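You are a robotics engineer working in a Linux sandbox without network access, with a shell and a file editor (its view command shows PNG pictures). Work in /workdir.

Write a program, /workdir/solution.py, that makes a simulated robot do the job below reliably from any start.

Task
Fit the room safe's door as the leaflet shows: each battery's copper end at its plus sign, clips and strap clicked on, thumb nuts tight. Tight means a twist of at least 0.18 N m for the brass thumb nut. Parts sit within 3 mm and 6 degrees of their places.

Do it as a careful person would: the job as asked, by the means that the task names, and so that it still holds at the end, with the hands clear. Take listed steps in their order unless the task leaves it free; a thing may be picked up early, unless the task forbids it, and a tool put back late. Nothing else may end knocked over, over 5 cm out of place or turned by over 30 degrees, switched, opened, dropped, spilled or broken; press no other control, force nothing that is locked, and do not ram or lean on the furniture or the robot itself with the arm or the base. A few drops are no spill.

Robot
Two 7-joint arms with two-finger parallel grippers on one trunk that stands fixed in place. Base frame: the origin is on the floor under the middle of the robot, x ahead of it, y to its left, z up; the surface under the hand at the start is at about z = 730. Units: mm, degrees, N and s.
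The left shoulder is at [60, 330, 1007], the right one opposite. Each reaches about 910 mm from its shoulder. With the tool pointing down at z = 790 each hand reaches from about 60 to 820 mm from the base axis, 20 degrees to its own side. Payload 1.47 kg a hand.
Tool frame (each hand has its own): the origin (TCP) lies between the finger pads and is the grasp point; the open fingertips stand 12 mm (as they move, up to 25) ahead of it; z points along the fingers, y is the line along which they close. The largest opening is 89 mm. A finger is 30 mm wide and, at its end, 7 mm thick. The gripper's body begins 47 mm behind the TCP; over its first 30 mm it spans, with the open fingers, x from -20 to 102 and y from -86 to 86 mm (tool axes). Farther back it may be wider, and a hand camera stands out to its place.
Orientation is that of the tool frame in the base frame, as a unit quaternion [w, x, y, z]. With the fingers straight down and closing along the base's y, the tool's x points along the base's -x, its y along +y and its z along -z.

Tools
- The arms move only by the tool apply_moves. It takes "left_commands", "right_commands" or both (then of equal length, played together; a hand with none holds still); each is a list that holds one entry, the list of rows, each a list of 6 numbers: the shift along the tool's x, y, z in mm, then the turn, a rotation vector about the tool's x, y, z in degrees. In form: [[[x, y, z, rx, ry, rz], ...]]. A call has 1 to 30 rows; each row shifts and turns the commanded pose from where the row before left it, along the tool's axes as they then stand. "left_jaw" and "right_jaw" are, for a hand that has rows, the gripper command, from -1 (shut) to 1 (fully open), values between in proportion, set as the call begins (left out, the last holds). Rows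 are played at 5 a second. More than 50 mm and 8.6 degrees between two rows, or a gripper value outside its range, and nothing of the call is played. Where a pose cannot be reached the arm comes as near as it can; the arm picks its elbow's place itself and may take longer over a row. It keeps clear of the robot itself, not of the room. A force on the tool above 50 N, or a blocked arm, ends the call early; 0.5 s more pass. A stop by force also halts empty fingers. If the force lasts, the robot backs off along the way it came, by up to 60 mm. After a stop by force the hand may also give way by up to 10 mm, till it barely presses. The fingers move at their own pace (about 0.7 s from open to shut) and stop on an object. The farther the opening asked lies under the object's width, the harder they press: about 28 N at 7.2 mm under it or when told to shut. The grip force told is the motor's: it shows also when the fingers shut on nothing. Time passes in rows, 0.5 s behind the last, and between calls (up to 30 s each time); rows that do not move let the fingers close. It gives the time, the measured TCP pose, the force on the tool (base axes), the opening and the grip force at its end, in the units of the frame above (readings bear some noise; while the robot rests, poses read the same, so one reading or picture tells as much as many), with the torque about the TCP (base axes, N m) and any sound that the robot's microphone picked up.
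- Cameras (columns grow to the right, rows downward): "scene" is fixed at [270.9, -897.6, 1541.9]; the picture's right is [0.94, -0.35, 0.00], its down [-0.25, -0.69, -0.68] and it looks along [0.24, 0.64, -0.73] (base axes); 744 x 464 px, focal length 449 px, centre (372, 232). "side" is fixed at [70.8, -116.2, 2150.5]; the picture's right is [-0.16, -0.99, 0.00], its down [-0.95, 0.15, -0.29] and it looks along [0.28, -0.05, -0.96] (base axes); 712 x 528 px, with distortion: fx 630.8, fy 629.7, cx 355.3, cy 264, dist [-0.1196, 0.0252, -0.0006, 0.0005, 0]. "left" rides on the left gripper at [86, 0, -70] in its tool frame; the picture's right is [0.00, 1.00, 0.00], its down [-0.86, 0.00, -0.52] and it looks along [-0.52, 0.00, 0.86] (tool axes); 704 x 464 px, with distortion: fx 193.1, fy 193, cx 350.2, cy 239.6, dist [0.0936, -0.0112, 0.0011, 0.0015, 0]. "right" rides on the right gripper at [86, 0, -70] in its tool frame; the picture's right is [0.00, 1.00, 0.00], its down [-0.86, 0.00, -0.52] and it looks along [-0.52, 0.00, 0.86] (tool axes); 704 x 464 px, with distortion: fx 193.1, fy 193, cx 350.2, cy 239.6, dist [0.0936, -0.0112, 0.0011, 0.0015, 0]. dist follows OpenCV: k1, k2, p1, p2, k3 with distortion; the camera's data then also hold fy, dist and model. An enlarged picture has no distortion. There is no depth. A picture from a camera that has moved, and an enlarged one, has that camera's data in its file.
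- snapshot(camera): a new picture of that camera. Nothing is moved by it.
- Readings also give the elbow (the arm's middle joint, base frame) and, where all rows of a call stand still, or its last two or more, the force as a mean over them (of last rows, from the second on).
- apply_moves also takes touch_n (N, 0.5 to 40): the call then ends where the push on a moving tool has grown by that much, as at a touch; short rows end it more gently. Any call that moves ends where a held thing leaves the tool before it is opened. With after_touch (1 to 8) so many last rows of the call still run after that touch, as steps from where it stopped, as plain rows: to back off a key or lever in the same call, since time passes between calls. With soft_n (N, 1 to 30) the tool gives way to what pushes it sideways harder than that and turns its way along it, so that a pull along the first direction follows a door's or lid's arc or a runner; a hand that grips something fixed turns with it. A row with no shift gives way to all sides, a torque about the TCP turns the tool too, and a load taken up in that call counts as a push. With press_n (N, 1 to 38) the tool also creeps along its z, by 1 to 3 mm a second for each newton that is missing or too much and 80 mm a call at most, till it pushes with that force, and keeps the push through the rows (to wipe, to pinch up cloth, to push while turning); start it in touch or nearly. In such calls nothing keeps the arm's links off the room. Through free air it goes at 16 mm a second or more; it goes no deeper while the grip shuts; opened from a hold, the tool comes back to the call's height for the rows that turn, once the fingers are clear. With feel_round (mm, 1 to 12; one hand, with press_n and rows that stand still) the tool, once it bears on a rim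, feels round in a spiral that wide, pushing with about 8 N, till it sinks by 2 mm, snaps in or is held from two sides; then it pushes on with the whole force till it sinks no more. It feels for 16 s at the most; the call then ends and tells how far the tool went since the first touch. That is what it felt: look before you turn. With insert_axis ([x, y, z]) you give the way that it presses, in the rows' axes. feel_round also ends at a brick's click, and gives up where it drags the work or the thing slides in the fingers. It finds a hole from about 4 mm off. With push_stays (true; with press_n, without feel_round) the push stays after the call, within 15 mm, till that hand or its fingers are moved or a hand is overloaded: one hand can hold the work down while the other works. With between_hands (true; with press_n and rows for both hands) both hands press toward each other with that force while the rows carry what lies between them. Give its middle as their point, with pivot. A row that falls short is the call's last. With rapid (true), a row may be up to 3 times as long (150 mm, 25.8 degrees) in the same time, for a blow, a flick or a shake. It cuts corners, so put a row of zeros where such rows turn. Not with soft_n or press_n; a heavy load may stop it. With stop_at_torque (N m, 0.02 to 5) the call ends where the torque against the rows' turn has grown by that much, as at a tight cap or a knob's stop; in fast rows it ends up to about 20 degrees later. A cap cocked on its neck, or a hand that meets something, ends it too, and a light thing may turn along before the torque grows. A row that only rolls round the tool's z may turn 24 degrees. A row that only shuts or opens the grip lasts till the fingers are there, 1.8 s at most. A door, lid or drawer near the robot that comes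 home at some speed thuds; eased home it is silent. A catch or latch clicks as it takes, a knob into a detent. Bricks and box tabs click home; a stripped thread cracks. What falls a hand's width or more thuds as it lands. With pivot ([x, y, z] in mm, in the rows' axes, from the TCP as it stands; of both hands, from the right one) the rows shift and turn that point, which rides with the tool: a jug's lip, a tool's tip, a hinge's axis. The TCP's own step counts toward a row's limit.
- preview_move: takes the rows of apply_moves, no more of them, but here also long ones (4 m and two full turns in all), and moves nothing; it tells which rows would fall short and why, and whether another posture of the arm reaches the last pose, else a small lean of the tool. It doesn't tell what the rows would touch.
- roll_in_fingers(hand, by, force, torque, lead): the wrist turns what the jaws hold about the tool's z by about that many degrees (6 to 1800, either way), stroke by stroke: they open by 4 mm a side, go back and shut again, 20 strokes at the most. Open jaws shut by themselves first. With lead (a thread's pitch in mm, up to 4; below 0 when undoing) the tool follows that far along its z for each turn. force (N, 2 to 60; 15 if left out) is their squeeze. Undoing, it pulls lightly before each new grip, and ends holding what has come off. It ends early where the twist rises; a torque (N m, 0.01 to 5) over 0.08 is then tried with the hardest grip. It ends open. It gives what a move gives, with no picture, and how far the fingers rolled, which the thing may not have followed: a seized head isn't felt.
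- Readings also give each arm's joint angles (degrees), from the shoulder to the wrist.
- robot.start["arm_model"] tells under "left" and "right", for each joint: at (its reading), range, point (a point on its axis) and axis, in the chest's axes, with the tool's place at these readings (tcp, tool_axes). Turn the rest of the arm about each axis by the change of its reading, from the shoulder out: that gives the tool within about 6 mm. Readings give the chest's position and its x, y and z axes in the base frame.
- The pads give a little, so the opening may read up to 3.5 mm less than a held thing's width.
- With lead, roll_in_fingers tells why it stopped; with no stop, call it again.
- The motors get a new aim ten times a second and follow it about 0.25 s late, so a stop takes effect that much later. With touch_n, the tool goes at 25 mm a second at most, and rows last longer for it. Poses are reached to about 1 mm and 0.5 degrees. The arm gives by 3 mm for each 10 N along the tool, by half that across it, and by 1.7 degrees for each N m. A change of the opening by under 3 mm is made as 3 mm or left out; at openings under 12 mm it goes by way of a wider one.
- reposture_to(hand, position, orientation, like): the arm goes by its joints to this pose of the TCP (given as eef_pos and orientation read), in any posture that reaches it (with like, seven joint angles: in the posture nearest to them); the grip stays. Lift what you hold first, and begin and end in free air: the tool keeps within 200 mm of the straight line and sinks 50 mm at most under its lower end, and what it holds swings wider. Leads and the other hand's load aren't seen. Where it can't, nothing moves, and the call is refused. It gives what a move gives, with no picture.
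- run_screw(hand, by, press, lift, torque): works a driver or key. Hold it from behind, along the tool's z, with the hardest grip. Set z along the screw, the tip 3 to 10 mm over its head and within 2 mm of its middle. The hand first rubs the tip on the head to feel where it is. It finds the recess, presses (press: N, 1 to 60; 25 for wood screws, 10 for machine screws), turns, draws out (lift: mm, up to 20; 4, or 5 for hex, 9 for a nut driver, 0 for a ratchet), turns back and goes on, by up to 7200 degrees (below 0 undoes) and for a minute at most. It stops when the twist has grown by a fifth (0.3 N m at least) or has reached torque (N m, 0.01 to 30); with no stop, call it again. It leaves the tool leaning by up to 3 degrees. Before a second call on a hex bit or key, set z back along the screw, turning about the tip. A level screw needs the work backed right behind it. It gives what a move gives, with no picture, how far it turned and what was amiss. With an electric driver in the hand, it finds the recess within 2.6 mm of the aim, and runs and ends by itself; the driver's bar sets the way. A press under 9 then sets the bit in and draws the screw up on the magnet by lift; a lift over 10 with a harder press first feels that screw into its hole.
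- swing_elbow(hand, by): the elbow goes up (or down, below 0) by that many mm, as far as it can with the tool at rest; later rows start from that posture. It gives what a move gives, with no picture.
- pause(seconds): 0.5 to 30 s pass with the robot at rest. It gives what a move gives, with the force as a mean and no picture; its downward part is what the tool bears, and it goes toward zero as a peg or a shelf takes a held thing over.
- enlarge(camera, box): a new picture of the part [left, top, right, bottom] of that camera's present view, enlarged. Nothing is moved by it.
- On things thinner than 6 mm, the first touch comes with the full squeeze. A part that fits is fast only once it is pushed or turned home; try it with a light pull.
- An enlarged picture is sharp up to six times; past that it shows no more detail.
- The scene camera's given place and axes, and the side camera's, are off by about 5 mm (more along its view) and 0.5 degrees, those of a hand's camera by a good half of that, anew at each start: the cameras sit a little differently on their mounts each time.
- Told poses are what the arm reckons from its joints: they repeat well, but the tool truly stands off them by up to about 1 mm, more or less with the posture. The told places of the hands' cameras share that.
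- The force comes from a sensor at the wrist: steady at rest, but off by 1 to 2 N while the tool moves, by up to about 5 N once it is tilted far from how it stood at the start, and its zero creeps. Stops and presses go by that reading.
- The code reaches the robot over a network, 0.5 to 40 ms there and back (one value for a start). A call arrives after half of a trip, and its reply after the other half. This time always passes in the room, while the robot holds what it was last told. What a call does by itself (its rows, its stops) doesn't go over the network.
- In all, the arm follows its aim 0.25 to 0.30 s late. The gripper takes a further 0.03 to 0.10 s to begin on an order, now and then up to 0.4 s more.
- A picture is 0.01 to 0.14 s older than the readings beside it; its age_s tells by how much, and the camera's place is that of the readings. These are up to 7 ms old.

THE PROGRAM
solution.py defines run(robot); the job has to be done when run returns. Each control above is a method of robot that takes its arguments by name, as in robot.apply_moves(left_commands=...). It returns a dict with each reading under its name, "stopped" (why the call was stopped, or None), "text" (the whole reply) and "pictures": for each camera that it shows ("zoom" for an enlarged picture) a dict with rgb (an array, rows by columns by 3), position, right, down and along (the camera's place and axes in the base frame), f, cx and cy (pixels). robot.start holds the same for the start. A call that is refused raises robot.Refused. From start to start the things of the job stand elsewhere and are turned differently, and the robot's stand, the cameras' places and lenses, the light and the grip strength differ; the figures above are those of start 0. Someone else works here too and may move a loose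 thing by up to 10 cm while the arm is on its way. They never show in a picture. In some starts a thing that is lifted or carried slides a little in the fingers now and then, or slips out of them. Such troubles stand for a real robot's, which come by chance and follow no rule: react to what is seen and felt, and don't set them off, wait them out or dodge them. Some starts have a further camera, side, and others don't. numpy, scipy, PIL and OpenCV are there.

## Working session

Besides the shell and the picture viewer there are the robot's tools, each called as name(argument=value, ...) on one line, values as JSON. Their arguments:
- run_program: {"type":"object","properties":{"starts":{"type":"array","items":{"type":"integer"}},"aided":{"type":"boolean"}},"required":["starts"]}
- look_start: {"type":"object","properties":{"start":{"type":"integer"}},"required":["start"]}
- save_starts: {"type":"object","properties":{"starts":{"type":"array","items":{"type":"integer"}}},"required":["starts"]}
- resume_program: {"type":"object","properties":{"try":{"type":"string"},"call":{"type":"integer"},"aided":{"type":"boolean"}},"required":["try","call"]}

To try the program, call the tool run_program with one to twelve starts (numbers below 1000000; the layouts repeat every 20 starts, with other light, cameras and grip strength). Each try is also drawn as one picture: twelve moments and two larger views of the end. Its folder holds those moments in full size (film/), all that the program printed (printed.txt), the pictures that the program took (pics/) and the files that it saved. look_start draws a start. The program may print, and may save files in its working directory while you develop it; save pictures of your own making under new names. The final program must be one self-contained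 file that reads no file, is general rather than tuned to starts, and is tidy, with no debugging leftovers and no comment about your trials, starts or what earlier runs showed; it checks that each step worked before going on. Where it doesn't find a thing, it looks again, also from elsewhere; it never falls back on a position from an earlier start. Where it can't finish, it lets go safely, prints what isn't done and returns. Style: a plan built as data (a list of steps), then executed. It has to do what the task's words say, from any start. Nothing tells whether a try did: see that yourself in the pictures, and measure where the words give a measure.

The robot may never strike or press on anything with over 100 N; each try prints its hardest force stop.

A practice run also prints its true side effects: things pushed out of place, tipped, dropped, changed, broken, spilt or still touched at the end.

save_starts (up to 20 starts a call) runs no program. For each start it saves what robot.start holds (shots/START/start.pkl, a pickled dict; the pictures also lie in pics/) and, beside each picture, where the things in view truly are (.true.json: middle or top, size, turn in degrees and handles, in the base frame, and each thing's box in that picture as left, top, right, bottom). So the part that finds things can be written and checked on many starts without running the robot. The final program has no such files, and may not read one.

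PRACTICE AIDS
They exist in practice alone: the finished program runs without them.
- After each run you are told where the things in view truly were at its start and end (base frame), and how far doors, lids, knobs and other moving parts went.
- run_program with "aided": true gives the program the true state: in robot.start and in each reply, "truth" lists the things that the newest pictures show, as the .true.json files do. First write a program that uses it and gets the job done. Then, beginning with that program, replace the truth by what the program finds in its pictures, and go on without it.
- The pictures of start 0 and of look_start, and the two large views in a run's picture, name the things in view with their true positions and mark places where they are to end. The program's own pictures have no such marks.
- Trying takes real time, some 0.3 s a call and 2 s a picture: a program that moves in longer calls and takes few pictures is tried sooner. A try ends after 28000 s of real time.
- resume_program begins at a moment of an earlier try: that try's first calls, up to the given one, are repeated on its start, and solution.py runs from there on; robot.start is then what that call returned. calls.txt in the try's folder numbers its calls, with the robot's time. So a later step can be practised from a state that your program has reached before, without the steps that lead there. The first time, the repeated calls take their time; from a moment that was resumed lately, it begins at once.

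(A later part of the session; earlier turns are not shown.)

```bash
cd /workdir && ls && wc -l src/*.py
```

```text
build.py
dev.py
dimfit.py
doorfit.py
ed.py
hv.py
lib0.py
lib1.py
mont.py
partfit.py
pics
redoor.py
refit.py
rep.py
runs
s1.py
s2.py
s3.py
s4.py
s5.py
shots
solution.py
src
start0
t.py
t10.py
t11.py
t2.py
t3.py
t4.py
t5.py
t6.py
t7.py
t8.py
t8b.py
t9.py
tmp
truth.py
x_collect.py
x_dev.py
x_drop.py
x_survey.py
x_tmp.py
x_tumble.py
   166 src/a_geometry.py
   186 src/b_shapes.py
   266 src/c_models.py
   395 src/d_vision.py
   187 src/e_arm.py
   196 src/f_bench.py
   279 src/g_holds.py
   181 src/h_look.py
    13 src/head.py
   326 src/i_work.py
  2195 total
```

```bash
cd /workdir && cat src/head.py src/i_work.py
```

```text
import math
from collections import Counter
from dataclasses import dataclass
from functools import cache, cached_property
from heapq import heapify, heappop, heappush
from itertools import islice, product

import cv2
import numpy as np
from numpy.linalg import inv as inverse
from scipy.spatial.transform import Rotation
from scipy.stats import qmc



# ---------------------------------------------------------------- the work

@dataclass(frozen=True)
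class Step:
    """One part to fit."""
    name: str
    kind: Kind
    seat: tuple  # x, y, z and yaw in the door's frame. With no yaw, the plus sign tells it.
    lead: float  # So far over its seat the part may first meet something.
    finish: str = "rest"
    stand: float = 0.0  # So far over its seat it stands when it is to be finished.


PLAN = [
    Step("first locking bar", BAR, (113.5, 48, 9, 0), 18.5),
    Step("second locking bar", BAR, (113.5, -48, 9, 0), 18.5),
    Step("first clip", CLIP, (123, 48, 17.8, 0), 10, "click"),
    Step("second clip", CLIP, (123, -48, 17.8, 0), 10, "click"),
    Step("yoke", YOKE, (71.6, 0, 27, 0), 12.5),
    Step("key barrel", BARREL, (-52, 72, 5, 0), 9),
    Step("motor", MOTOR, (-8.8, 34, 5, 0), 5),
    Step("small gear", SMALL_GEAR, (20, -33, 7, 6), 18),
    Step("large gear", LARGE_GEAR, (20, 4, 7.6, 0), 17.5),
    Step("circuit board", BOARD, (-34, -50, 11, 0), 7),
    *(Step(f"battery {n}", BATTERY, (-110, slot, 7.4, None), 9.5, "drop", 4.4)
      for n, slot in enumerate(SLOTS, 1)),
    Step("battery strap", STRAP, (-110, 0, 13.6, 0), 9, "click", 1.0),
    Step("gear bridge", BRIDGE, (20, 0, 27, 0), 13.5),
    Step("first thumb nut", NUT, (20, 72, 31, 0), 9.5, "screw", 6.4),
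    Step("second thumb nut", NUT, (20, -72, 31, 0), 9.5, "screw", 6.4),
]
LEAN_TO_FINISH = {"rest": 40, "drop": 30, "click": 10, "screw": 0}
TIGHT = 0.3  # N m
ATTEMPTS = 9


class Fitter:
    """Carries out a plan, with whichever hand suits each part."""

    def __init__(self, robot, plan):
        self.plan = plan
        self.arms = [Arm(robot, "left"), Arm(robot, "right")]
        self.bench = Bench(Counter(step.kind for step in plan))
        self.planner = Planner(self.bench, self.arms)
        self.lookout = Lookout(self.bench, self.planner)
        self.plus = None
        self.last_seen = None  # Where the part in work was when its exact pose was lost.
        self.finished = set()  # Steps whose part was let go in its seat.
        self.door_known = False

    def seat_of(self, step):
        """A step's seat in the door's frame."""
        x, y, z, yaw = step.seat
        return flat(x, y, z, self.plus[y] if yaw is None else yaw)

    # Taking and leaving

    def take(self, move):
        arm, part, hold = move.arm, move.part, move.hold
        self.bench.loose.remove(part)
        self.planner.tried.append(hold)
        self.last_seen = part.middle
        hover = self.planner.cruising(backed(part.frame @ hold.tool, 28))
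        self.planner.travel(arm, hover, width=hold.width + move.play)
        arm.lift_elbow()
        self.lookout.see_part(arm, part)
        tool = part.frame @ hold.tool
        arm.go(backed(tool, 28))
        if arm.move(tool, step=5, touch_n=6) and np.linalg.norm(arm.aim[:3, 3] - tool[:3, 3]) > 2:
            raise Trouble(f"the fingers met something on their way to the {part.kind.name}")
        arm.grip = hold.width
        arm.set_width(hold.width - 10)
        note("  grip", hold.width, move.play, arm.read("width"), arm.read("grip_force"), arm.read("contact_force"), arm.read("joint angles"))  #dev
        if not arm.holding or arm.read("width") > hold.width + 2.5:
            raise Trouble(f"the fingers didn't close on the {part.kind.name}")
        self.lookout.see_grip(arm, part)

    def lift(self, arm):
        """Lift the load gently out of what it may be caught in; tells whether it came free."""
        return not arm.move(raised(arm.aim, 20), step=3, touch_n=12)

    def let_go(self, arm, play):
        """Open the fingers by play and draw them clear."""
        arm.load, self.last_seen = None, carry(arm.measured(), (0, 0, 20))
        arm.set_width(max(arm.read("width"), arm.grip) + play)
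        self.draw_back(arm)

    def draw_back(self, arm):
        back = backed(arm.aim, 28)
        arm.go(back, self.planner.cruising(back), step=20)

    def set_down(self, arm, frame):
        """Leave the load on the table at a pose; tells whether the place was free."""
        kind, tool = arm.load.kind, frame @ inverse(arm.load.frame)
        rests = slant(frame[:3, 2]) < 1 and lowest(kind.rough, frame) < TABLE + 0.5
        self.planner.travel(arm, raised(tool, 32))
        if not arm.move(raised(tool, 8), step=5, touch_n=5):
            arm.move(raised(tool, -5 * rests), step=1.5, touch_n=3)
        if not arm.holding:
            raise Trouble(f"the {kind.name} has slipped out")
        if arm.aim[2, 3] > tool[2, 3] + 8:
            return False
        self.let_go(arm, 8)
        if rests:
            self.bench.loose.append(Thing(kind, frame))
            self.last_seen = None
        return True

    def free_hand(self, arm):
        """After a trouble: set down what the hand still holds, and get it clear."""
        if arm.load and arm.holding and (arm.aim[2, 3] > TABLE + 110 or self.lift(arm)):
            kind = arm.load.kind
            arm.go(self.planner.cruising(arm.aim, arm.load))
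            self.lookout.see_load(arm, 15)
            hold = Hold(kind, inverse(arm.load.frame), arm.grip, 0, False)
            part = Thing(kind, arm.aim @ arm.load.frame)
            for frame, _ in islice(self.planner.places(arm, part, hold), 0, 12, 3):
                if self.set_down(arm, frame):
                    return
            raise Trouble(f"there is no place for the {kind.name}")
        if arm.load or lowest(fingers(20), arm.aim) < TABLE + CRUISE - 10:
            taken, slipped = self.last_seen, not arm.holding
            self.let_go(arm, 6 * (arm.read("width") < arm.grip + 3))
            if slipped and taken is not None:
                # The hand has gone on a little since the part fell.
                back = taken - self.last_seen
                self.last_seen += unit(back) * min(np.linalg.norm(back), 45)

    # Fitting

    def line_up(self, arm, step, seat):
        """Bring the load exactly over a seat, given in the door's frame, by pictures of both."""
        def over(height):
            return raised(self.bench.door.frame @ seat, height) @ inverse(arm.load.frame)

        self.planner.travel(arm, self.planner.cruising(over(step.lead + 10), arm.load))
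        for looks in range(4):
            picture, square = self.lookout.see_load(arm, 25)
            if not square:
                raise Trouble(f"the {step.kind.name} has slid in the fingers")
            self.lookout.see_door(picture, 2 if looks else 4, [(step.kind.rough, picture.tool @ arm.load.frame)])
            goal = over(step.lead + 4)
            miss = np.abs(outline_of(step.kind, goal @ arm.load.frame)
                          - outline_of(step.kind, picture.tool @ arm.load.frame)).max()
            note("  line", round(miss, 2))  #dev
            arm.go(goal, step=25)
            if looks and miss < 2:
                return
        raise Trouble(f"the {step.kind.name} won't line up")

    def lower(self, arm, step, seat):
        """Lower the load into its seat, feeling for it if it meets a rim; tells whether it is in."""
        tool = raised(self.bench.door.frame @ seat, step.stand) @ inverse(arm.load.frame)
        inside = tool[2, 3] + np.clip(0.55 * (step.lead - step.stand), 1.8, 4.0)
        arm.heard = ""
        arm.move(raised(tool, 0 if step.finish == "drop" else -4), step=2, touch_n=6)
        note("  down", arm.measured()[:3, 3] - tool[:3, 3], arm.read("contact_force"), arm.heard)  #dev
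        if arm.holding and arm.measured()[2, 3] > inside:
            arm.feel_round(3, 10)
            note("  felt", arm.measured()[:3, 3] - tool[:3, 3], arm.read("contact_force"), [l for l in arm.reading["text"].splitlines() if not l.startswith(("left", "right", "chest"))])  #dev
        if not arm.holding:
            raise Trouble(f"the {step.kind.name} has slipped out")
        return arm.measured()[2, 3] < inside

    def click(self, arm, step):
        """Push harder and harder till the part snaps on; then try it with a light pull."""
        bottom = raised(arm.aim, -14)
        for force in (12, 15, 18, 21, 24, 28):
            if "snap" not in arm.heard:
                arm.move(bottom, step=1, touch_n=force)
                note("  push", force, arm.measured()[:3, 3] - bottom[:3, 3] - (0, 0, 14), arm.read("contact_force"), arm.heard)  #dev
        here = arm.aim  #dev
        fast = arm.move(raised(arm.aim, 5), step=0.5, touch_n=3.5)
        note("  pull", fast, arm.measured()[:3, 3] - here[:3, 3], arm.read("contact_force"), arm.heard)  #dev
        if not (fast and arm.holding):
            raise Trouble(f"the {step.kind.name} didn't click on")

    def screw(self, arm, step):
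        """Run a nut down its stud till the twist has risen to tight."""
        arm.load, wrist, stopped = None, arm.read("joint angles")[6], None
        for _ in range(5):
            if not stopped:
                stopped = arm.call("roll_in_fingers", hand=arm.name, by=1800, force=15, torque=TIGHT, lead=1.0)
                note("  roll", stopped, arm.reading.get("fingers rolled"), arm.read("eef_pos"), arm.read("joint angles"), arm.heard)  #dev
        arm.roll(wrist - arm.read("joint angles")[6])
        if "torque" not in (stopped or ""):
            raise Trouble(f"the {step.kind.name} didn't get tight ({stopped or 'it goes on turning'})")

    def insert(self, move, step):
        """Take a part to its seat, fasten it and let it go."""
        arm, door = move.arm, self.bench.door
        seat = inverse(door.frame) @ raised(move.goal, -step.stand)
        begun = move.part.perched and apart(move.part.frame, move.goal) < 2.5 and move.part.tilt < 6
        self.take(move)
        if begun:
            seat = min(alike(step.kind, seat), key=lambda frame: np.linalg.norm(door.frame @ frame - move.part.frame))
        elif move.part.perched and not self.lift(arm):
            raise Trouble(f"the {step.kind.name} is caught")
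        if not (begun and self.lower(arm, step, seat)):
            for _ in range(3):
                self.line_up(arm, step, seat)
                if self.lower(arm, step, seat):
                    break
                if not self.lift(arm):
                    raise Trouble(f"the {step.kind.name} is caught")
            else:
                raise Trouble(f"the {step.kind.name} doesn't go in")
        if step.finish in ("click", "screw"):
            getattr(self, step.finish)(arm, step)
        self.finished.add(step)
        self.let_go(arm, 0 if step.finish == "screw" else RELEASE - 1)
        picture = arm.look_at(outline_of(step.kind, door.frame @ seat), 25)
        if not self.lookout.is_seated(picture, step.kind, seat):
            raise Trouble(f"the {step.kind.name} doesn't look seated")
        self.tick_off(step)

    def tick_off(self, step):
        self.bench.fitted[step] = Thing(step.kind, self.bench.door.frame @ self.seat_of(step))
        self.last_seen = None
        self.planner.tried.clear()

    # Keeping track

    def find_door(self):
        """Look over the table till the door and the leaflet are found, and read the plus signs."""
        bench = self.bench
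        for views in SURVEYS:
            self.lookout.survey(views)
            if bench.door and bench.leaflet and (self.plus or not bench.lacking()):
                break
        if not (bench.door and bench.leaflet):
            raise Lost("the door and the leaflet aren't both to be found")
        self.plus = self.plus or self.lookout.read_plus_signs()
        self.door_known = True

    def looks_seated(self, step):
        seat = self.seat_of(step)
        middle = carry(self.bench.door.frame @ seat, step.kind.middle)
        return any(self.lookout.is_seated(picture, step.kind, seat)
                   for picture in self.lookout.pictures_of(middle, step.kind.size + 25, 2))

    def inspect(self):
        """Look over the parts fitted so far, and take up again the steps that are in doubt."""
        bench = self.bench
        pictures = [picture for x in (-80, 80)
                    for picture in self.lookout.pictures_of(carry(bench.door.frame, (x, 0, 15)), 105, 1)]
        for step in list(bench.fitted):
            part = bench.fitted.pop(step)
            if any(self.lookout.is_seated(picture, step.kind, self.seat_of(step))
                   for picture in sorted(pictures, key=lambda picture: -picture.shows(part))):
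                self.tick_off(step)

    def carry_out(self, step):
        """Get a step done, from whatever state it is in; tells whether a part had to be moved."""
        bench = self.bench
        for arm in self.arms:
            self.free_hand(arm)
        if not self.door_known:
            self.find_door()
        if step in self.finished:
            if self.looks_seated(step):
                self.tick_off(step)
                return False
            self.finished.discard(step)
            self.last_seen = (bench.door.frame @ self.seat_of(step))[:3, 3]
        for _ in range(5):
            parts = [part for part in bench.loose if part.kind is step.kind]
            if not parts or self.last_seen is not None and bench.lacking()[step.kind]:
                parts = [self.lookout.find(step.kind, self.last_seen)]
            seat = raised(bench.door.frame @ self.seat_of(step), step.stand)
            move = self.planner.choose(parts, seat, LEAN_TO_FINISH[step.finish])
            if not move:
                self.last_seen = parts[0].middle
                bench.loose.remove(parts[0])
                raise Trouble(f"there is no way to take the {step.kind.name}")
            note(" direct" if move.to_seat else " ferry", move.arm.name, move.hold.width, round(move.hold.lean), move.play, round(move.cost, 1), move.goal[:3, 3], slant(move.goal[:3, 2]).round(), "pick", slant(-(move.part.frame @ move.hold.tool)[:3, 2]).round(), "put", slant(-(move.goal @ move.hold.tool)[:3, 2]).round())  #dev
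            if move.to_seat:
                self.insert(move, step)
                return True
            self.ferry(move)
        raise Trouble(f"the {step.kind.name} won't come to lie so that it can be fitted")

    def ferry(self, move):
        """Take a part and set it down where, or how, it is better to take."""
        arm = move.arm
        self.take(move)
        if move.part.perched and not self.lift(arm):
            raise Trouble(f"the {move.part.kind.name} is caught")
        self.planner.travel(arm, self.planner.cruising(move.goal @ inverse(arm.load.frame), arm.load))
        self.lookout.see_load(arm, 15)
        if not self.set_down(arm, move.goal):
            raise Trouble(f"something lies where the {move.part.kind.name} was to go")

    def work(self):
        """Do the steps in their order; returns those that aren't done."""
        for arm in self.arms:
            arm.go(raised(arm.aim, max(0.0, arm.berth[2, 3] - arm.aim[2, 3])))
            arm.reposture(arm.berth)
        troubles = Counter()
        while (left := [step for step in self.plan if step not in self.bench.fitted]) and troubles[left[0]] < ATTEMPTS:
            try:
                note("STEP", left[0].name, max(arm.reading["time"] for arm in self.arms))  #dev
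                if self.carry_out(left[0]) and (troubles[left[0]] or len(left) == 1):
                    self.inspect()
            except Trouble as trouble:
                print(f"{left[0].name}: {trouble}")
                troubles[left[0]] += ATTEMPTS // 2 + 1 if isinstance(trouble, Lost) else 1
                self.door_known &= not isinstance(trouble, DoorMoved) and troubles[left[0]] % 3 > 0
        return left

    def withdraw(self):
        for arm in self.arms:
            try:
                self.free_hand(arm)
                self.planner.park(arm)
            except Trouble as trouble:
                print(f"The {arm.name} hand isn't parked: {trouble}")


def run(robot):
    fitter = Fitter(robot, PLAN)
    left = fitter.work()
    fitter.withdraw()
    print("Not done: " + ", ".join(step.name for step in left) if left else "The safe's door is fitted.")
```

```bash
cd /workdir && cat src/g_holds.py src/h_look.py
```

```text
# ---------------------------------------------------------------- choosing holds and ways

CRUISE = 60.0  # The hand and its load travel this high over the table.
RELEASE = 4.5  # The fingers open by this much to let go.
HANDY_LEAN, MOST_LEAN = 55.0, 80.0
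DETOUR = 12.0  # The cost of setting a part down on its way.
SIGHTS = ((-12, -12), (-38, -12), (-14, 12), (24, 24))  # A line of sight's pitch, and the camera's.


@dataclass(eq=False)
class Release:
    """The pose over z = 0 in which a part is let go, and the direction in it that then ends up."""
    frame: np.ndarray
    up: np.ndarray
    cost: float


@dataclass(eq=False)
class Hold:
    """A way to hold a part: the tool's pose in the part's frame, and the opening."""
    kind: Kind
    tool: np.ndarray
    width: float
    cost: float
    centred: bool

    @property
    def lean(self):
        """How far the tool leans while the part is upright."""
        return float(slant(-self.tool[:3, 2]))

    @cached_property
    def possible(self):
        """Whether the hand meets the part with nothing but the pads."""
        part = [(self.kind.rough, np.eye(4))]
        return not (collides(fingers(self.width + 2, 14), self.tool, part, 0.2)
                    or collides(HAND_BODY, self.tool, part, 3))

    @cached_property
    def release(self):
        """The best way to leave the part on the table."""
        kind, axis = self.kind, unit(righting(-self.tool[:3, 2]))
        best = Release(np.eye(4), UP, math.inf)
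        for lean in np.arange(min(self.lean, MOST_LEAN - 2.5), -2.5, -2.5):
            tilt = self.lean - lean
            frame = kind.resting(pose(rotation=axis * tilt))
            drop = max(0.0, 1.5 - lowest(fingers(self.width, 8), frame @ self.tool))
            if tilt < best.cost and drop < 10 and lowest(HAND_BODY, raised(frame, drop) @ self.tool) > 8:
                up, *nearly = (kind.topples(*turn(axis * (tilt + off))[2].round(2)) for off in (0, -10, 10))
                fall = np.linalg.norm(righting(frame[:3, :3] @ up))
                cost = 1.5 * (slant(up) + max(map(slant, nearly))) + fall + 6 * drop + 3 * max(lean - HANDY_LEAN, 0)
                best = Release(raised(frame, drop), up, cost) if cost < best.cost else best
        return best


@cache
def holds(kind):
    """All holds of a kind, and their tool poses and costs as arrays."""
    found = []
    for rank, grip in enumerate(kind.grips):
        for line, sense, lean in product(grip.lines, (1, -1), range(-180, 180, 10)):
            straight = -UP if abs(line[2]) < 1e-6 else np.cross(line, (1, 0, 0))
            ahead = turn(line * lean) @ straight
            tool = pose(grip.at)
            tool[:3, :3] = np.c_[np.cross(line * sense, ahead), line * sense, ahead]
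            for (level, past), aside in product(enumerate(grip.past), (0, 8, -8)):
                offset = tool[:3, :3] @ (aside, 0, past - fingertip(grip.width))
                found.append(Hold(kind, shifted(tool, offset), grip.width,
                                  6 * rank + 3 * level + abs(aside) / 2, aside == 0))
    return found, np.array([hold.tool for hold in found]), np.array([hold.cost for hold in found])


def alike(kind, frame):
    """The poses in which a thing looks as it does in this one."""
    period = kind.period or 30
    return [frame @ flat(0, 0, 0, turns * period) for turns in range(round(360 / period))]


def backed(tool, distance):
    return shifted(tool, -tool[:3, 2] * distance)


def strain(arm, tools):
    """How awkward each of an array of tool poses is for an arm; infinite if out of the question."""
    lean, slack = slant(-tools[..., :3, 2]), arm.chain.slack(tools)
    twist = np.abs(arm.chain.wrist_turn(tools))
    cost = (np.maximum(lean / 2, 3 * lean - 2.5 * HANDY_LEAN) + 30 * np.abs(tools[..., 2, 1])
            + np.maximum(np.abs(slack - 255) - 195, 0) / 5 + np.maximum(twist / 60, (twist - 125) / 2))
    return np.where((lean > MOST_LEAN) | (twist > 152) | (slack < 0), np.inf, cost)


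@dataclass(eq=False)
class Move:
    """A plan to take a part, with the fingers opened by play beyond it, to a pose."""
    cost: float
    arm: Arm
    part: Thing
    hold: Hold
    play: float = 0.0
    goal: np.ndarray = None
    to_seat: bool = False
    checked: int = 0

    def __lt__(self, other):
        return self.cost < other.cost


class Planner:
    """Chooses how to hold parts and which ways to go, clear of what is on the table."""

    def __init__(self, bench, arms):
        self.bench, self.arms = bench, arms
        self.tried = []  # The holds that the part in work has been taken by so far.

    def has_room(self, arm, tool, width, play, gap, but=None):
        """Whether an arm can bring its fingers to a pose, opened by play beyond a width."""
        shape, solids = fingers(width, play), self.bench.solids(but)
        return (lowest(shape, tool) > TABLE + min(gap, 1.0) and lowest(HAND_BODY, tool) > TABLE + 7
                and self.clears_leaflet(tool, width + play, 8)
                and not collides(shape, tool, solids, gap) and not collides(HAND_BODY, tool, solids, 5)
                and arm.reaches(tool, self.cruising(backed(tool, 28))))

    def clears_leaflet(self, tool, width, gap, load=None):
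        leaflet = [thing.solid for thing in [self.bench.leaflet] if thing]
        return not (collides(HAND_BODY, tool, leaflet, gap)
                    or collides(fingers(round(width)), tool, leaflet, gap - 4)
                    or load and collides(load.kind.rough, tool @ load.frame, leaflet, gap - 4))

    def cheapest(self, part, frame, further, checks):
        """The cheapest Move of a part from a pose, or None.

        further(arm) bounds from below what each hold costs after the pick. Each check fills in
        some of a move and tells what that adds to its cost; it is asked only where it matters.
        """
        def take(move):
            for play, gap in ((5, 0.7), (9, 1.0), (14, 2.5)):
                if not (self.has_room(move.arm, frame @ move.hold.tool, move.hold.width, play, gap, part)
                        and move.hold.possible):
                    break
                move.play = play
            return (14 - move.play) / 2 if move.play else math.inf

        all_holds, tools, own_costs = holds(part.kind)
        repeats = sum(np.abs(tools - hold.tool)[:, :3, 1:3].max((1, 2)) < 0.3 for hold in self.tried)
        checks, moves = [checks[0], take, *checks[1:]], []
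        for arm in self.arms:
            costs = own_costs + repeats ** 3 + strain(arm, frame @ tools) + further(arm)
            moves += [Move(costs[i], arm, part, all_holds[i]) for i in np.flatnonzero(np.isfinite(costs))]
        heapify(moves)
        while moves and moves[0].checked < len(checks):
            move = heappop(moves)
            move.cost += checks[move.checked](move)
            move.checked += 1
            if math.isfinite(move.cost):
                heappush(moves, move)
        return moves[0] if moves else None

    def direct(self, part, seat, most_lean):
        """A function that gives the best Move of a part from any pose to its seat, or None."""
        seats, tools = np.array(alike(part.kind, seat)), holds(part.kind)[1]

        @cache
        def further(arm):
            placing = 2 * strain(arm, seats[:, None] @ tools).min(0)
            return np.where(slant(-tools[:, :3, 2]) > most_lean + 0.1, np.inf, placing)

        @cache
        def best_seat(arm, hold):
            costs = strain(arm, seats @ hold.tool)
            for i in np.argsort(costs)[:np.isfinite(costs).sum() * (hold.centred or most_lean > 0)]:
                if self.has_room(arm, seats[i] @ hold.tool, hold.width, RELEASE, 0.3, part):
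                    return seats[i], 2 * (costs[i] - costs.min())
            return None, math.inf

        def put_in(move):
            move.to_seat, (move.goal, cost) = True, best_seat(move.arm, move.hold)
            return cost

        return lambda frame: self.cheapest(part, frame, further, [put_in])

    def ferry(self, part, direct):
        """The best Move that sets a part down so that it can then be fitted or righted; or None."""
        lean, tries = slant(-holds(part.kind)[1][:, :3, 2]), iter(range(120))

        def further(_):
            return np.minimum(lean, HANDY_LEAN) / 2 + np.maximum(lean - HANDY_LEAN, 0)

        def let_go(move, most_tilt=math.inf):
            release = move.hold.release
            return release.cost - max(move.hold.lean - HANDY_LEAN, 0) if slant(release.up) < most_tilt else math.inf

        def put_down(move):
            tilt = slant(move.hold.release.up)
            for (move.goal, landed), _, _ in zip(self.places(move.arm, part, move.hold), range(20), tries):
                follows = direct(landed) if tilt < 10 else self.cheapest(
                    part, landed, further, [lambda second: let_go(second, tilt - 30)])
                if follows:
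                    return DETOUR + follows.cost
            return math.inf

        return self.cheapest(part, part.frame, further, [let_go, put_down])

    def choose(self, parts, seat, most_lean):
        """The best next Move toward having one of some parts in a seat, or None."""
        directs = {part: self.direct(part, seat, most_lean) for part in parts}
        moves = [move for part in parts if (move := directs[part](part.frame))]
        if all(move.cost > 2 * DETOUR for move in moves):
            moves += [move for part in parts if (move := self.ferry(part, directs[part]))]
        return min(moves, default=None)

    def places(self, arm, part, hold):
        """Free poses in which to let a held part go, handy ones first, each with how it lands."""
        kind, release = part.kind, hold.release
        spots = self.bench.free_spots(min(kind.size + 15, 35), part)
        frames = np.array([flat(x, y, TABLE, yaw) @ release.frame for x, y in spots for yaw in range(0, 360, 45)])
        stretch = np.linalg.norm(frames[:, :2, 3] - self.arms[-1].chain.shoulder[:2], axis=1)
        costs = (strain(arm, frames @ hold.tool) + np.maximum(stretch - 600, 0) / 8
                 + np.linalg.norm(frames[:, :3, 3] - part.middle, axis=1) / 40)
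        solids, tried = self.bench.solids(part), Counter()
        for i in np.argsort(costs)[:np.isfinite(costs).sum()]:
            patch, tool = tuple(frames[i, :2, 3] // 60), frames[i] @ hold.tool
            if tried[patch] < 2 and self.clears_leaflet(tool, hold.width, 30):
                poses = frames[i], settled(kind, frames[i], release.up)
                if (not any(collides(kind.rough, frame, solids, 15) for frame in poses)
                        and self.has_room(arm, tool, hold.width, 10, 5, part)):
                    tried[patch] += 1
                    yield poses

    def views(self, point, distance):
        """Arms and tool poses whose cameras look at a point from so far, the handiest first."""
        options = []
        for arm, yaw, (sight, pitch) in product(self.arms, range(0, 360, 30), SIGHTS):
            tool = lens_pose(point + turn(lean_toward(yaw, sight)) @ UP * distance, yaw, pitch)
            options.append((float(strain(arm, tool)) + 4 * arm.parked + (pitch - sight) / 9, arm, tool))
        for cost, arm, tool in sorted(options, key=lambda option: option[0]):
            if math.isfinite(cost) and self.has_room(arm, tool, 60, 0, 10):
                yield arm, tool

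    @staticmethod
    def cruising(tool, load=None):
        """A pose, raised if need be till the hand and its load clear everything low."""
        low = min(lowest(fingers(20), tool), lowest(HAND_BODY, tool),
                  lowest(load.kind.rough, tool @ load.frame) if load else math.inf)
        return raised(tool, max(0.0, TABLE + CRUISE - low))

    def route(self, arm, goal):
        """Poses that lead to a goal: up, across (round the leaflet if need be) and down."""
        first, last = self.cruising(arm.aim, arm.load), self.cruising(goal, arm.load)
        away, width = np.array([-1.0, 0, 0]), arm.read("width")
        for gap, (out, back) in product((20, 6, 0), sorted(product((0, 70, 150, 260), repeat=2), key=sum)):
            way = [first, shifted(first, away * out), shifted(last, away * back), last]
            legs = [tool for a, b in zip(way, way[1:]) for tool in arm.between(a, b, 25)]
            legs = [tool for tool in legs if not (np.allclose(tool, first) or np.allclose(tool, last))]
            if all(self.clears_leaflet(tool, width, gap, arm.load) and arm.reaches(tool) for tool in legs):
                way = [arm.aim, *way, goal]
                return [b for a, b in zip(way, way[1:]) if not np.allclose(a, b, atol=1e-3)] or [goal]
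        raise Trouble("there is no free way")

    def park(self, arm):
        if not arm.parked:
            self.go_by_way(arm, arm.berth)

    def go_by_way(self, arm, goal, **options):
        """Follow a route. To and from the berth it leads high, over whatever stands next door."""
        if arm.parked or goal is arm.berth:
            low = goal if arm.parked else arm.aim
            high = raised(low, max(0.0, arm.berth[2, 3] - 120 - low[2, 3]))
            if arm.reaches(high):
                arm.go(*self.route(arm, high), **options)
        arm.go(*self.route(arm, goal), step=36 if arm.load else 48, **options)

    def travel(self, arm, goal, **options):
        """Bring an arm to a pose through free air, with the other one out of its way."""
        for other in self.arms:
            if other is not arm:
                self.park(other)
        self.go_by_way(arm, goal, **options)


# ---------------------------------------------------------------- looking

# Where the cameras look over the table from: arm, the camera's place, yaw and pitch.
SURVEYS = (
    ((0, (570, 150, 1190), 0, 19), (0, (450, 150, 1190), 0, 0), (1, (570, -600, 1190), 0, 19),
     (1, (450, -600, 1190), 0, 0), (1, (450, -230, 1190), 0, 0), (1, (570, -230, 1190), 0, 19)),
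    ((0, (360, 230, 1170), 30, 0), (0, (620, 200, 1170), 0, 8), (0, (520, 20, 1170), -30, 0),
     (1, (370, -130, 1170), 30, 0), (1, (500, -400, 1170), 0, 0), (1, (640, -520, 1170), 0, 12),
     (1, (400, -720, 1170), -40, 0)))
SLOTS = (33, 11, -11, -33)


def outline_of(kind, frame):
    return carry(frame, kind.rough.hull[::5])


def pad_frame(tool, width):
    """An upright frame between the fingertips, with its y along the line on which they close."""
    return flat(*carry(tool, (0, 0, fingertip(width) - 3)), heading(tool[:3, 1]) + 90)


class Lookout:
    """Takes the pictures that keep the bench up to date."""

    def __init__(self, bench, planner):
        self.bench, self.planner = bench, planner

    def survey(self, views, fallen=False):
        """Look over the whole table."""
        bench, pictures = self.bench, []
        for side, eye, yaw, pitch in views:
            arm = self.planner.arms[side]
            self.planner.travel(arm, lens_pose(eye, yaw, pitch), width=89)
            if not arm.calibrated:
                arm.calibrate()
                arm.set_width(89)
            pictures.append(arm.look())
        bench.find_fixtures(pictures)
        bench.review(pictures)
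        bench.find_parts(pictures, fallen)
        note("survey", [(t.kind.name, t.middle[:2].round(), round(t.score, 2)) for t in bench.fixtures() + bench.loose])  #dev

    def pictures_of(self, point, radius, count):
        """Pictures of all that is within a radius of a point, each from another direction."""
        sights, hand = [], None
        rim = point + np.array([bearing(angle) for angle in range(0, 360, 45)]) * radius
        for arm, tool in self.planner.views(point, max(190, 1.9 * radius)):
            sight = unit(point - carry(tool, CAMERA_IN_TOOL[:3, 3]))
            if hand in (None, arm) and all(sight @ other < 0.85 for other in sights):
                self.planner.travel(arm, tool, width=89)
                hand, sights = arm, sights + [sight]
                yield arm.look_at(rim, 0)
                if len(sights) == count:
                    return
        if not sights:
            raise Trouble("there is no place to look from")

    def search(self, kind, point, radius):
        """Look for a part within a radius of a point, however it may lie; the likeliest first."""
        point, closely = np.array([*point[:2], TABLE + 12]), radius < 50
        pictures = list(self.pictures_of(point, radius + kind.size, 3 if closely else 2))
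        record("search", pictures, kind, pose(point), radius)  #dev
        self.bench.review(pictures)
        return self.bench.identify(kind, pictures, point, radius, 3 if closely else 1)

    def find(self, kind, point):
        """Find a part that isn't known to lie anywhere: near a point first, then all over."""
        bench = self.bench

        def sweeps():
            if point is not None:
                yield self.search(kind, point, 115)
            for views in SURVEYS:
                known = list(bench.loose)
                self.survey(views, fallen=True)
                guesses = [thing for thing in bench.loose if thing.kind is kind and thing not in known]
                bench.loose = [thing for thing in bench.loose if thing not in guesses]
                yield guesses
                for x in (-75, 75):
                    yield self.search(kind, carry(bench.door.frame, (x, 0, 0)), 100)

        # A weak likeness will do only once there has been a look all over.
        found = []
        for count, guesses in enumerate(sweeps()):
            for guess in guesses:
                if all(part.score < 0.5 for part in found):
                    found += self.search(kind, guess.middle, 20)
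            if any(part.score > 0.42 or count > 2 for part in found):
                bench.loose += distinct(found, 1)
                return bench.loose[-1]
        raise Lost(f"no {kind.name} is to be found")

    def see_door(self, picture, shift=2.0, others=()):
        """Fit the door to a near picture, most exactly where the camera looks."""
        bench = self.bench
        middle = picture.on_table(np.array(picture.rgb.shape[1::-1]) / 2)
        others = [*bench.solids(bench.door), *others]
        frame, score = fit(DOOR.shape, bench.door.frame, [picture], (shift, shift, 1.5, 0.3, 0.3, shift / 4),
                           others, pose(middle))
        note("  door", round(score, 2), (inverse(bench.door.frame) @ frame)[:3, 3], turn_of(inverse(bench.door.frame) @ frame), frame[2, 3].round(2))  #dev
        record("door", [picture], DOOR, frame)  #dev
        if score < 0.35:
            raise DoorMoved("the door isn't where it was")
        bench.move_door(turned_about(middle, righting(frame[:3, 2]), frame))

    def read_plus_signs(self):
        """For each battery slot, the yaw in the door's frame that points to its yellow plus."""
        yellow = Counter()
        for picture in self.pictures_of(carry(self.bench.door.frame, (-100, 0, 8)), 65, 3):
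            self.see_door(picture, 7)
            for slot, side in product(SLOTS, (1, -1)):
                patch = [(-110 + side * x, slot + y, 7.4)
                         for x in np.arange(13, 20, 0.4) for y in np.arange(-2.6, 2.7, 0.4)]
                colours = np.log(sample(picture.rgb, picture.project(carry(self.bench.door.frame, patch))) + 8.0)
                yellow[slot] += side * np.percentile(colours[:, 0] - colours[:, 2], 90)
            note("  plus", dict(yellow))  #dev
            if all(abs(yellow[slot]) > 0.3 for slot in SLOTS):
                return {slot: 0 if yellow[slot] > 0 else 180 for slot in SLOTS}
        raise Trouble("the plus signs can't be read")

    def see_part(self, arm, part):
        """Look from near at a part that is about to be taken, and note exactly where it lies."""
        kind, others = part.kind, self.bench.near(part.middle, 120, part)
        picture = arm.look_at(outline_of(kind, part.frame), 22)
        start = part.frame  #dev
        part.refit([picture], (3, 3, 1.5, 3, 3, 7) if part.perched else (7, 7, 0.8, 0.3, 0.3, 7), others)
        note("  see", kind.name, round(part.score, 2), (inverse(start) @ part.frame)[:3, 3], turn_of(inverse(start) @ part.frame))  #dev
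        record("see", [picture], kind, part.frame)  #dev
        if part.score < 0.42:
            raise Trouble(f"the {kind.name} isn't where it was")

    def see_grip(self, arm, part):
        """Note how a part sits in the fingers that have just closed on it."""
        kind = part.kind
        picture = arm.look_at(outline_of(kind, part.frame), 8)
        pads = pad_frame(picture.tool, arm.grip)
        tilting, spin = 6 if part.perched or part.tilt > 10 else 0.5, kind.period if part.tilt < 10 else 360
        firm, shoved = (fit(kind.shape, part.frame, [picture], leeway, self.bench.near(part.middle, 100), pads)
                        for leeway in ((1, 3, 0.8, tilting, tilting, min(4, spin)),
                                       (4, 4, 1.5, 2 * tilting, 2 * tilting, min(12, spin))))
        frame, score = shoved if shoved[1] > firm[1] + 0.15 else firm
        note("  held", round(score, 2), "moved", (inverse(pads) @ frame)[:3, 3] - (inverse(pads) @ part.frame)[:3, 3], turn_of(inverse(part.frame) @ frame))  #dev
        record("held", [picture], kind, frame)  #dev
        if score < 0.38:
            raise Trouble(f"the {kind.name} doesn't sit in the fingers as it should")
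        arm.load = Thing(kind, inverse(picture.tool) @ frame, score)

    def see_load(self, arm, margin):
        """Note how the load sits now; gives the picture, and whether it still sits square."""
        load = arm.load
        picture = arm.look_at(outline_of(load.kind, arm.measured() @ load.frame), margin)
        frame = picture.tool @ load.frame
        # The freer a fit, the better it has to be to count: it is steady, has sagged or has tilted.
        steady, sagged, tilted = (
            fit(load.kind.shape, frame, [picture], leeway, pivot=pad_frame(picture.tool, arm.grip))
            for leeway in ((0.3,) * 6, (0.5, 0.3, 7, 0.3, 0.5, min(6, load.kind.period)), (7, 1, 7, 2, 16, 3)))
        choice = np.argmax((steady[1], sagged[1] - 0.12, tilted[1] - 0.28))
        seen, score = ((frame, steady[1]), sagged, tilted)[choice]
        load.frame = inverse(picture.tool) @ seen
        note("  load", round(steady[1], 2), round(sagged[1], 2), round(tilted[1], 2), choice, (inverse(frame) @ seen)[:3, 3], turn_of(inverse(frame) @ seen), arm.read("width"))  #dev
        record("load", [picture], load.kind, seen)  #dev
        return picture, choice < 2 and score > 0.35

    def is_seated(self, picture, kind, seat):
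        """Whether a picture shows a part in its seat, which is given in the door's frame."""
        bench = self.bench
        self.see_door(picture, 3, [(kind.rough, bench.door.frame @ seat)])
        seat = bench.door.frame @ seat
        frame, score = fit(kind.shape, seat, [picture], (2, 2, 3, 3, 3, min(5, kind.period / 2)), bench.solids())
        off = inverse(seat) @ frame
        note("  seated", round(score, 2), off[:3, 3], turn_of(off))  #dev
        record("seated", [picture], kind, frame)  #dev
        return score > 0.4 and in_place(kind, off)


def in_place(kind, off):
    """Whether a part that is so far off its seat is near enough."""
    spin = wrap(heading(off[:3, 0]), kind.period) if kind.period > 90 else 0
    return np.linalg.norm(carry(off, kind.middle) - kind.middle) < 2.7 and math.hypot(slant(off[:3, 2]), spin) < 5.5
```

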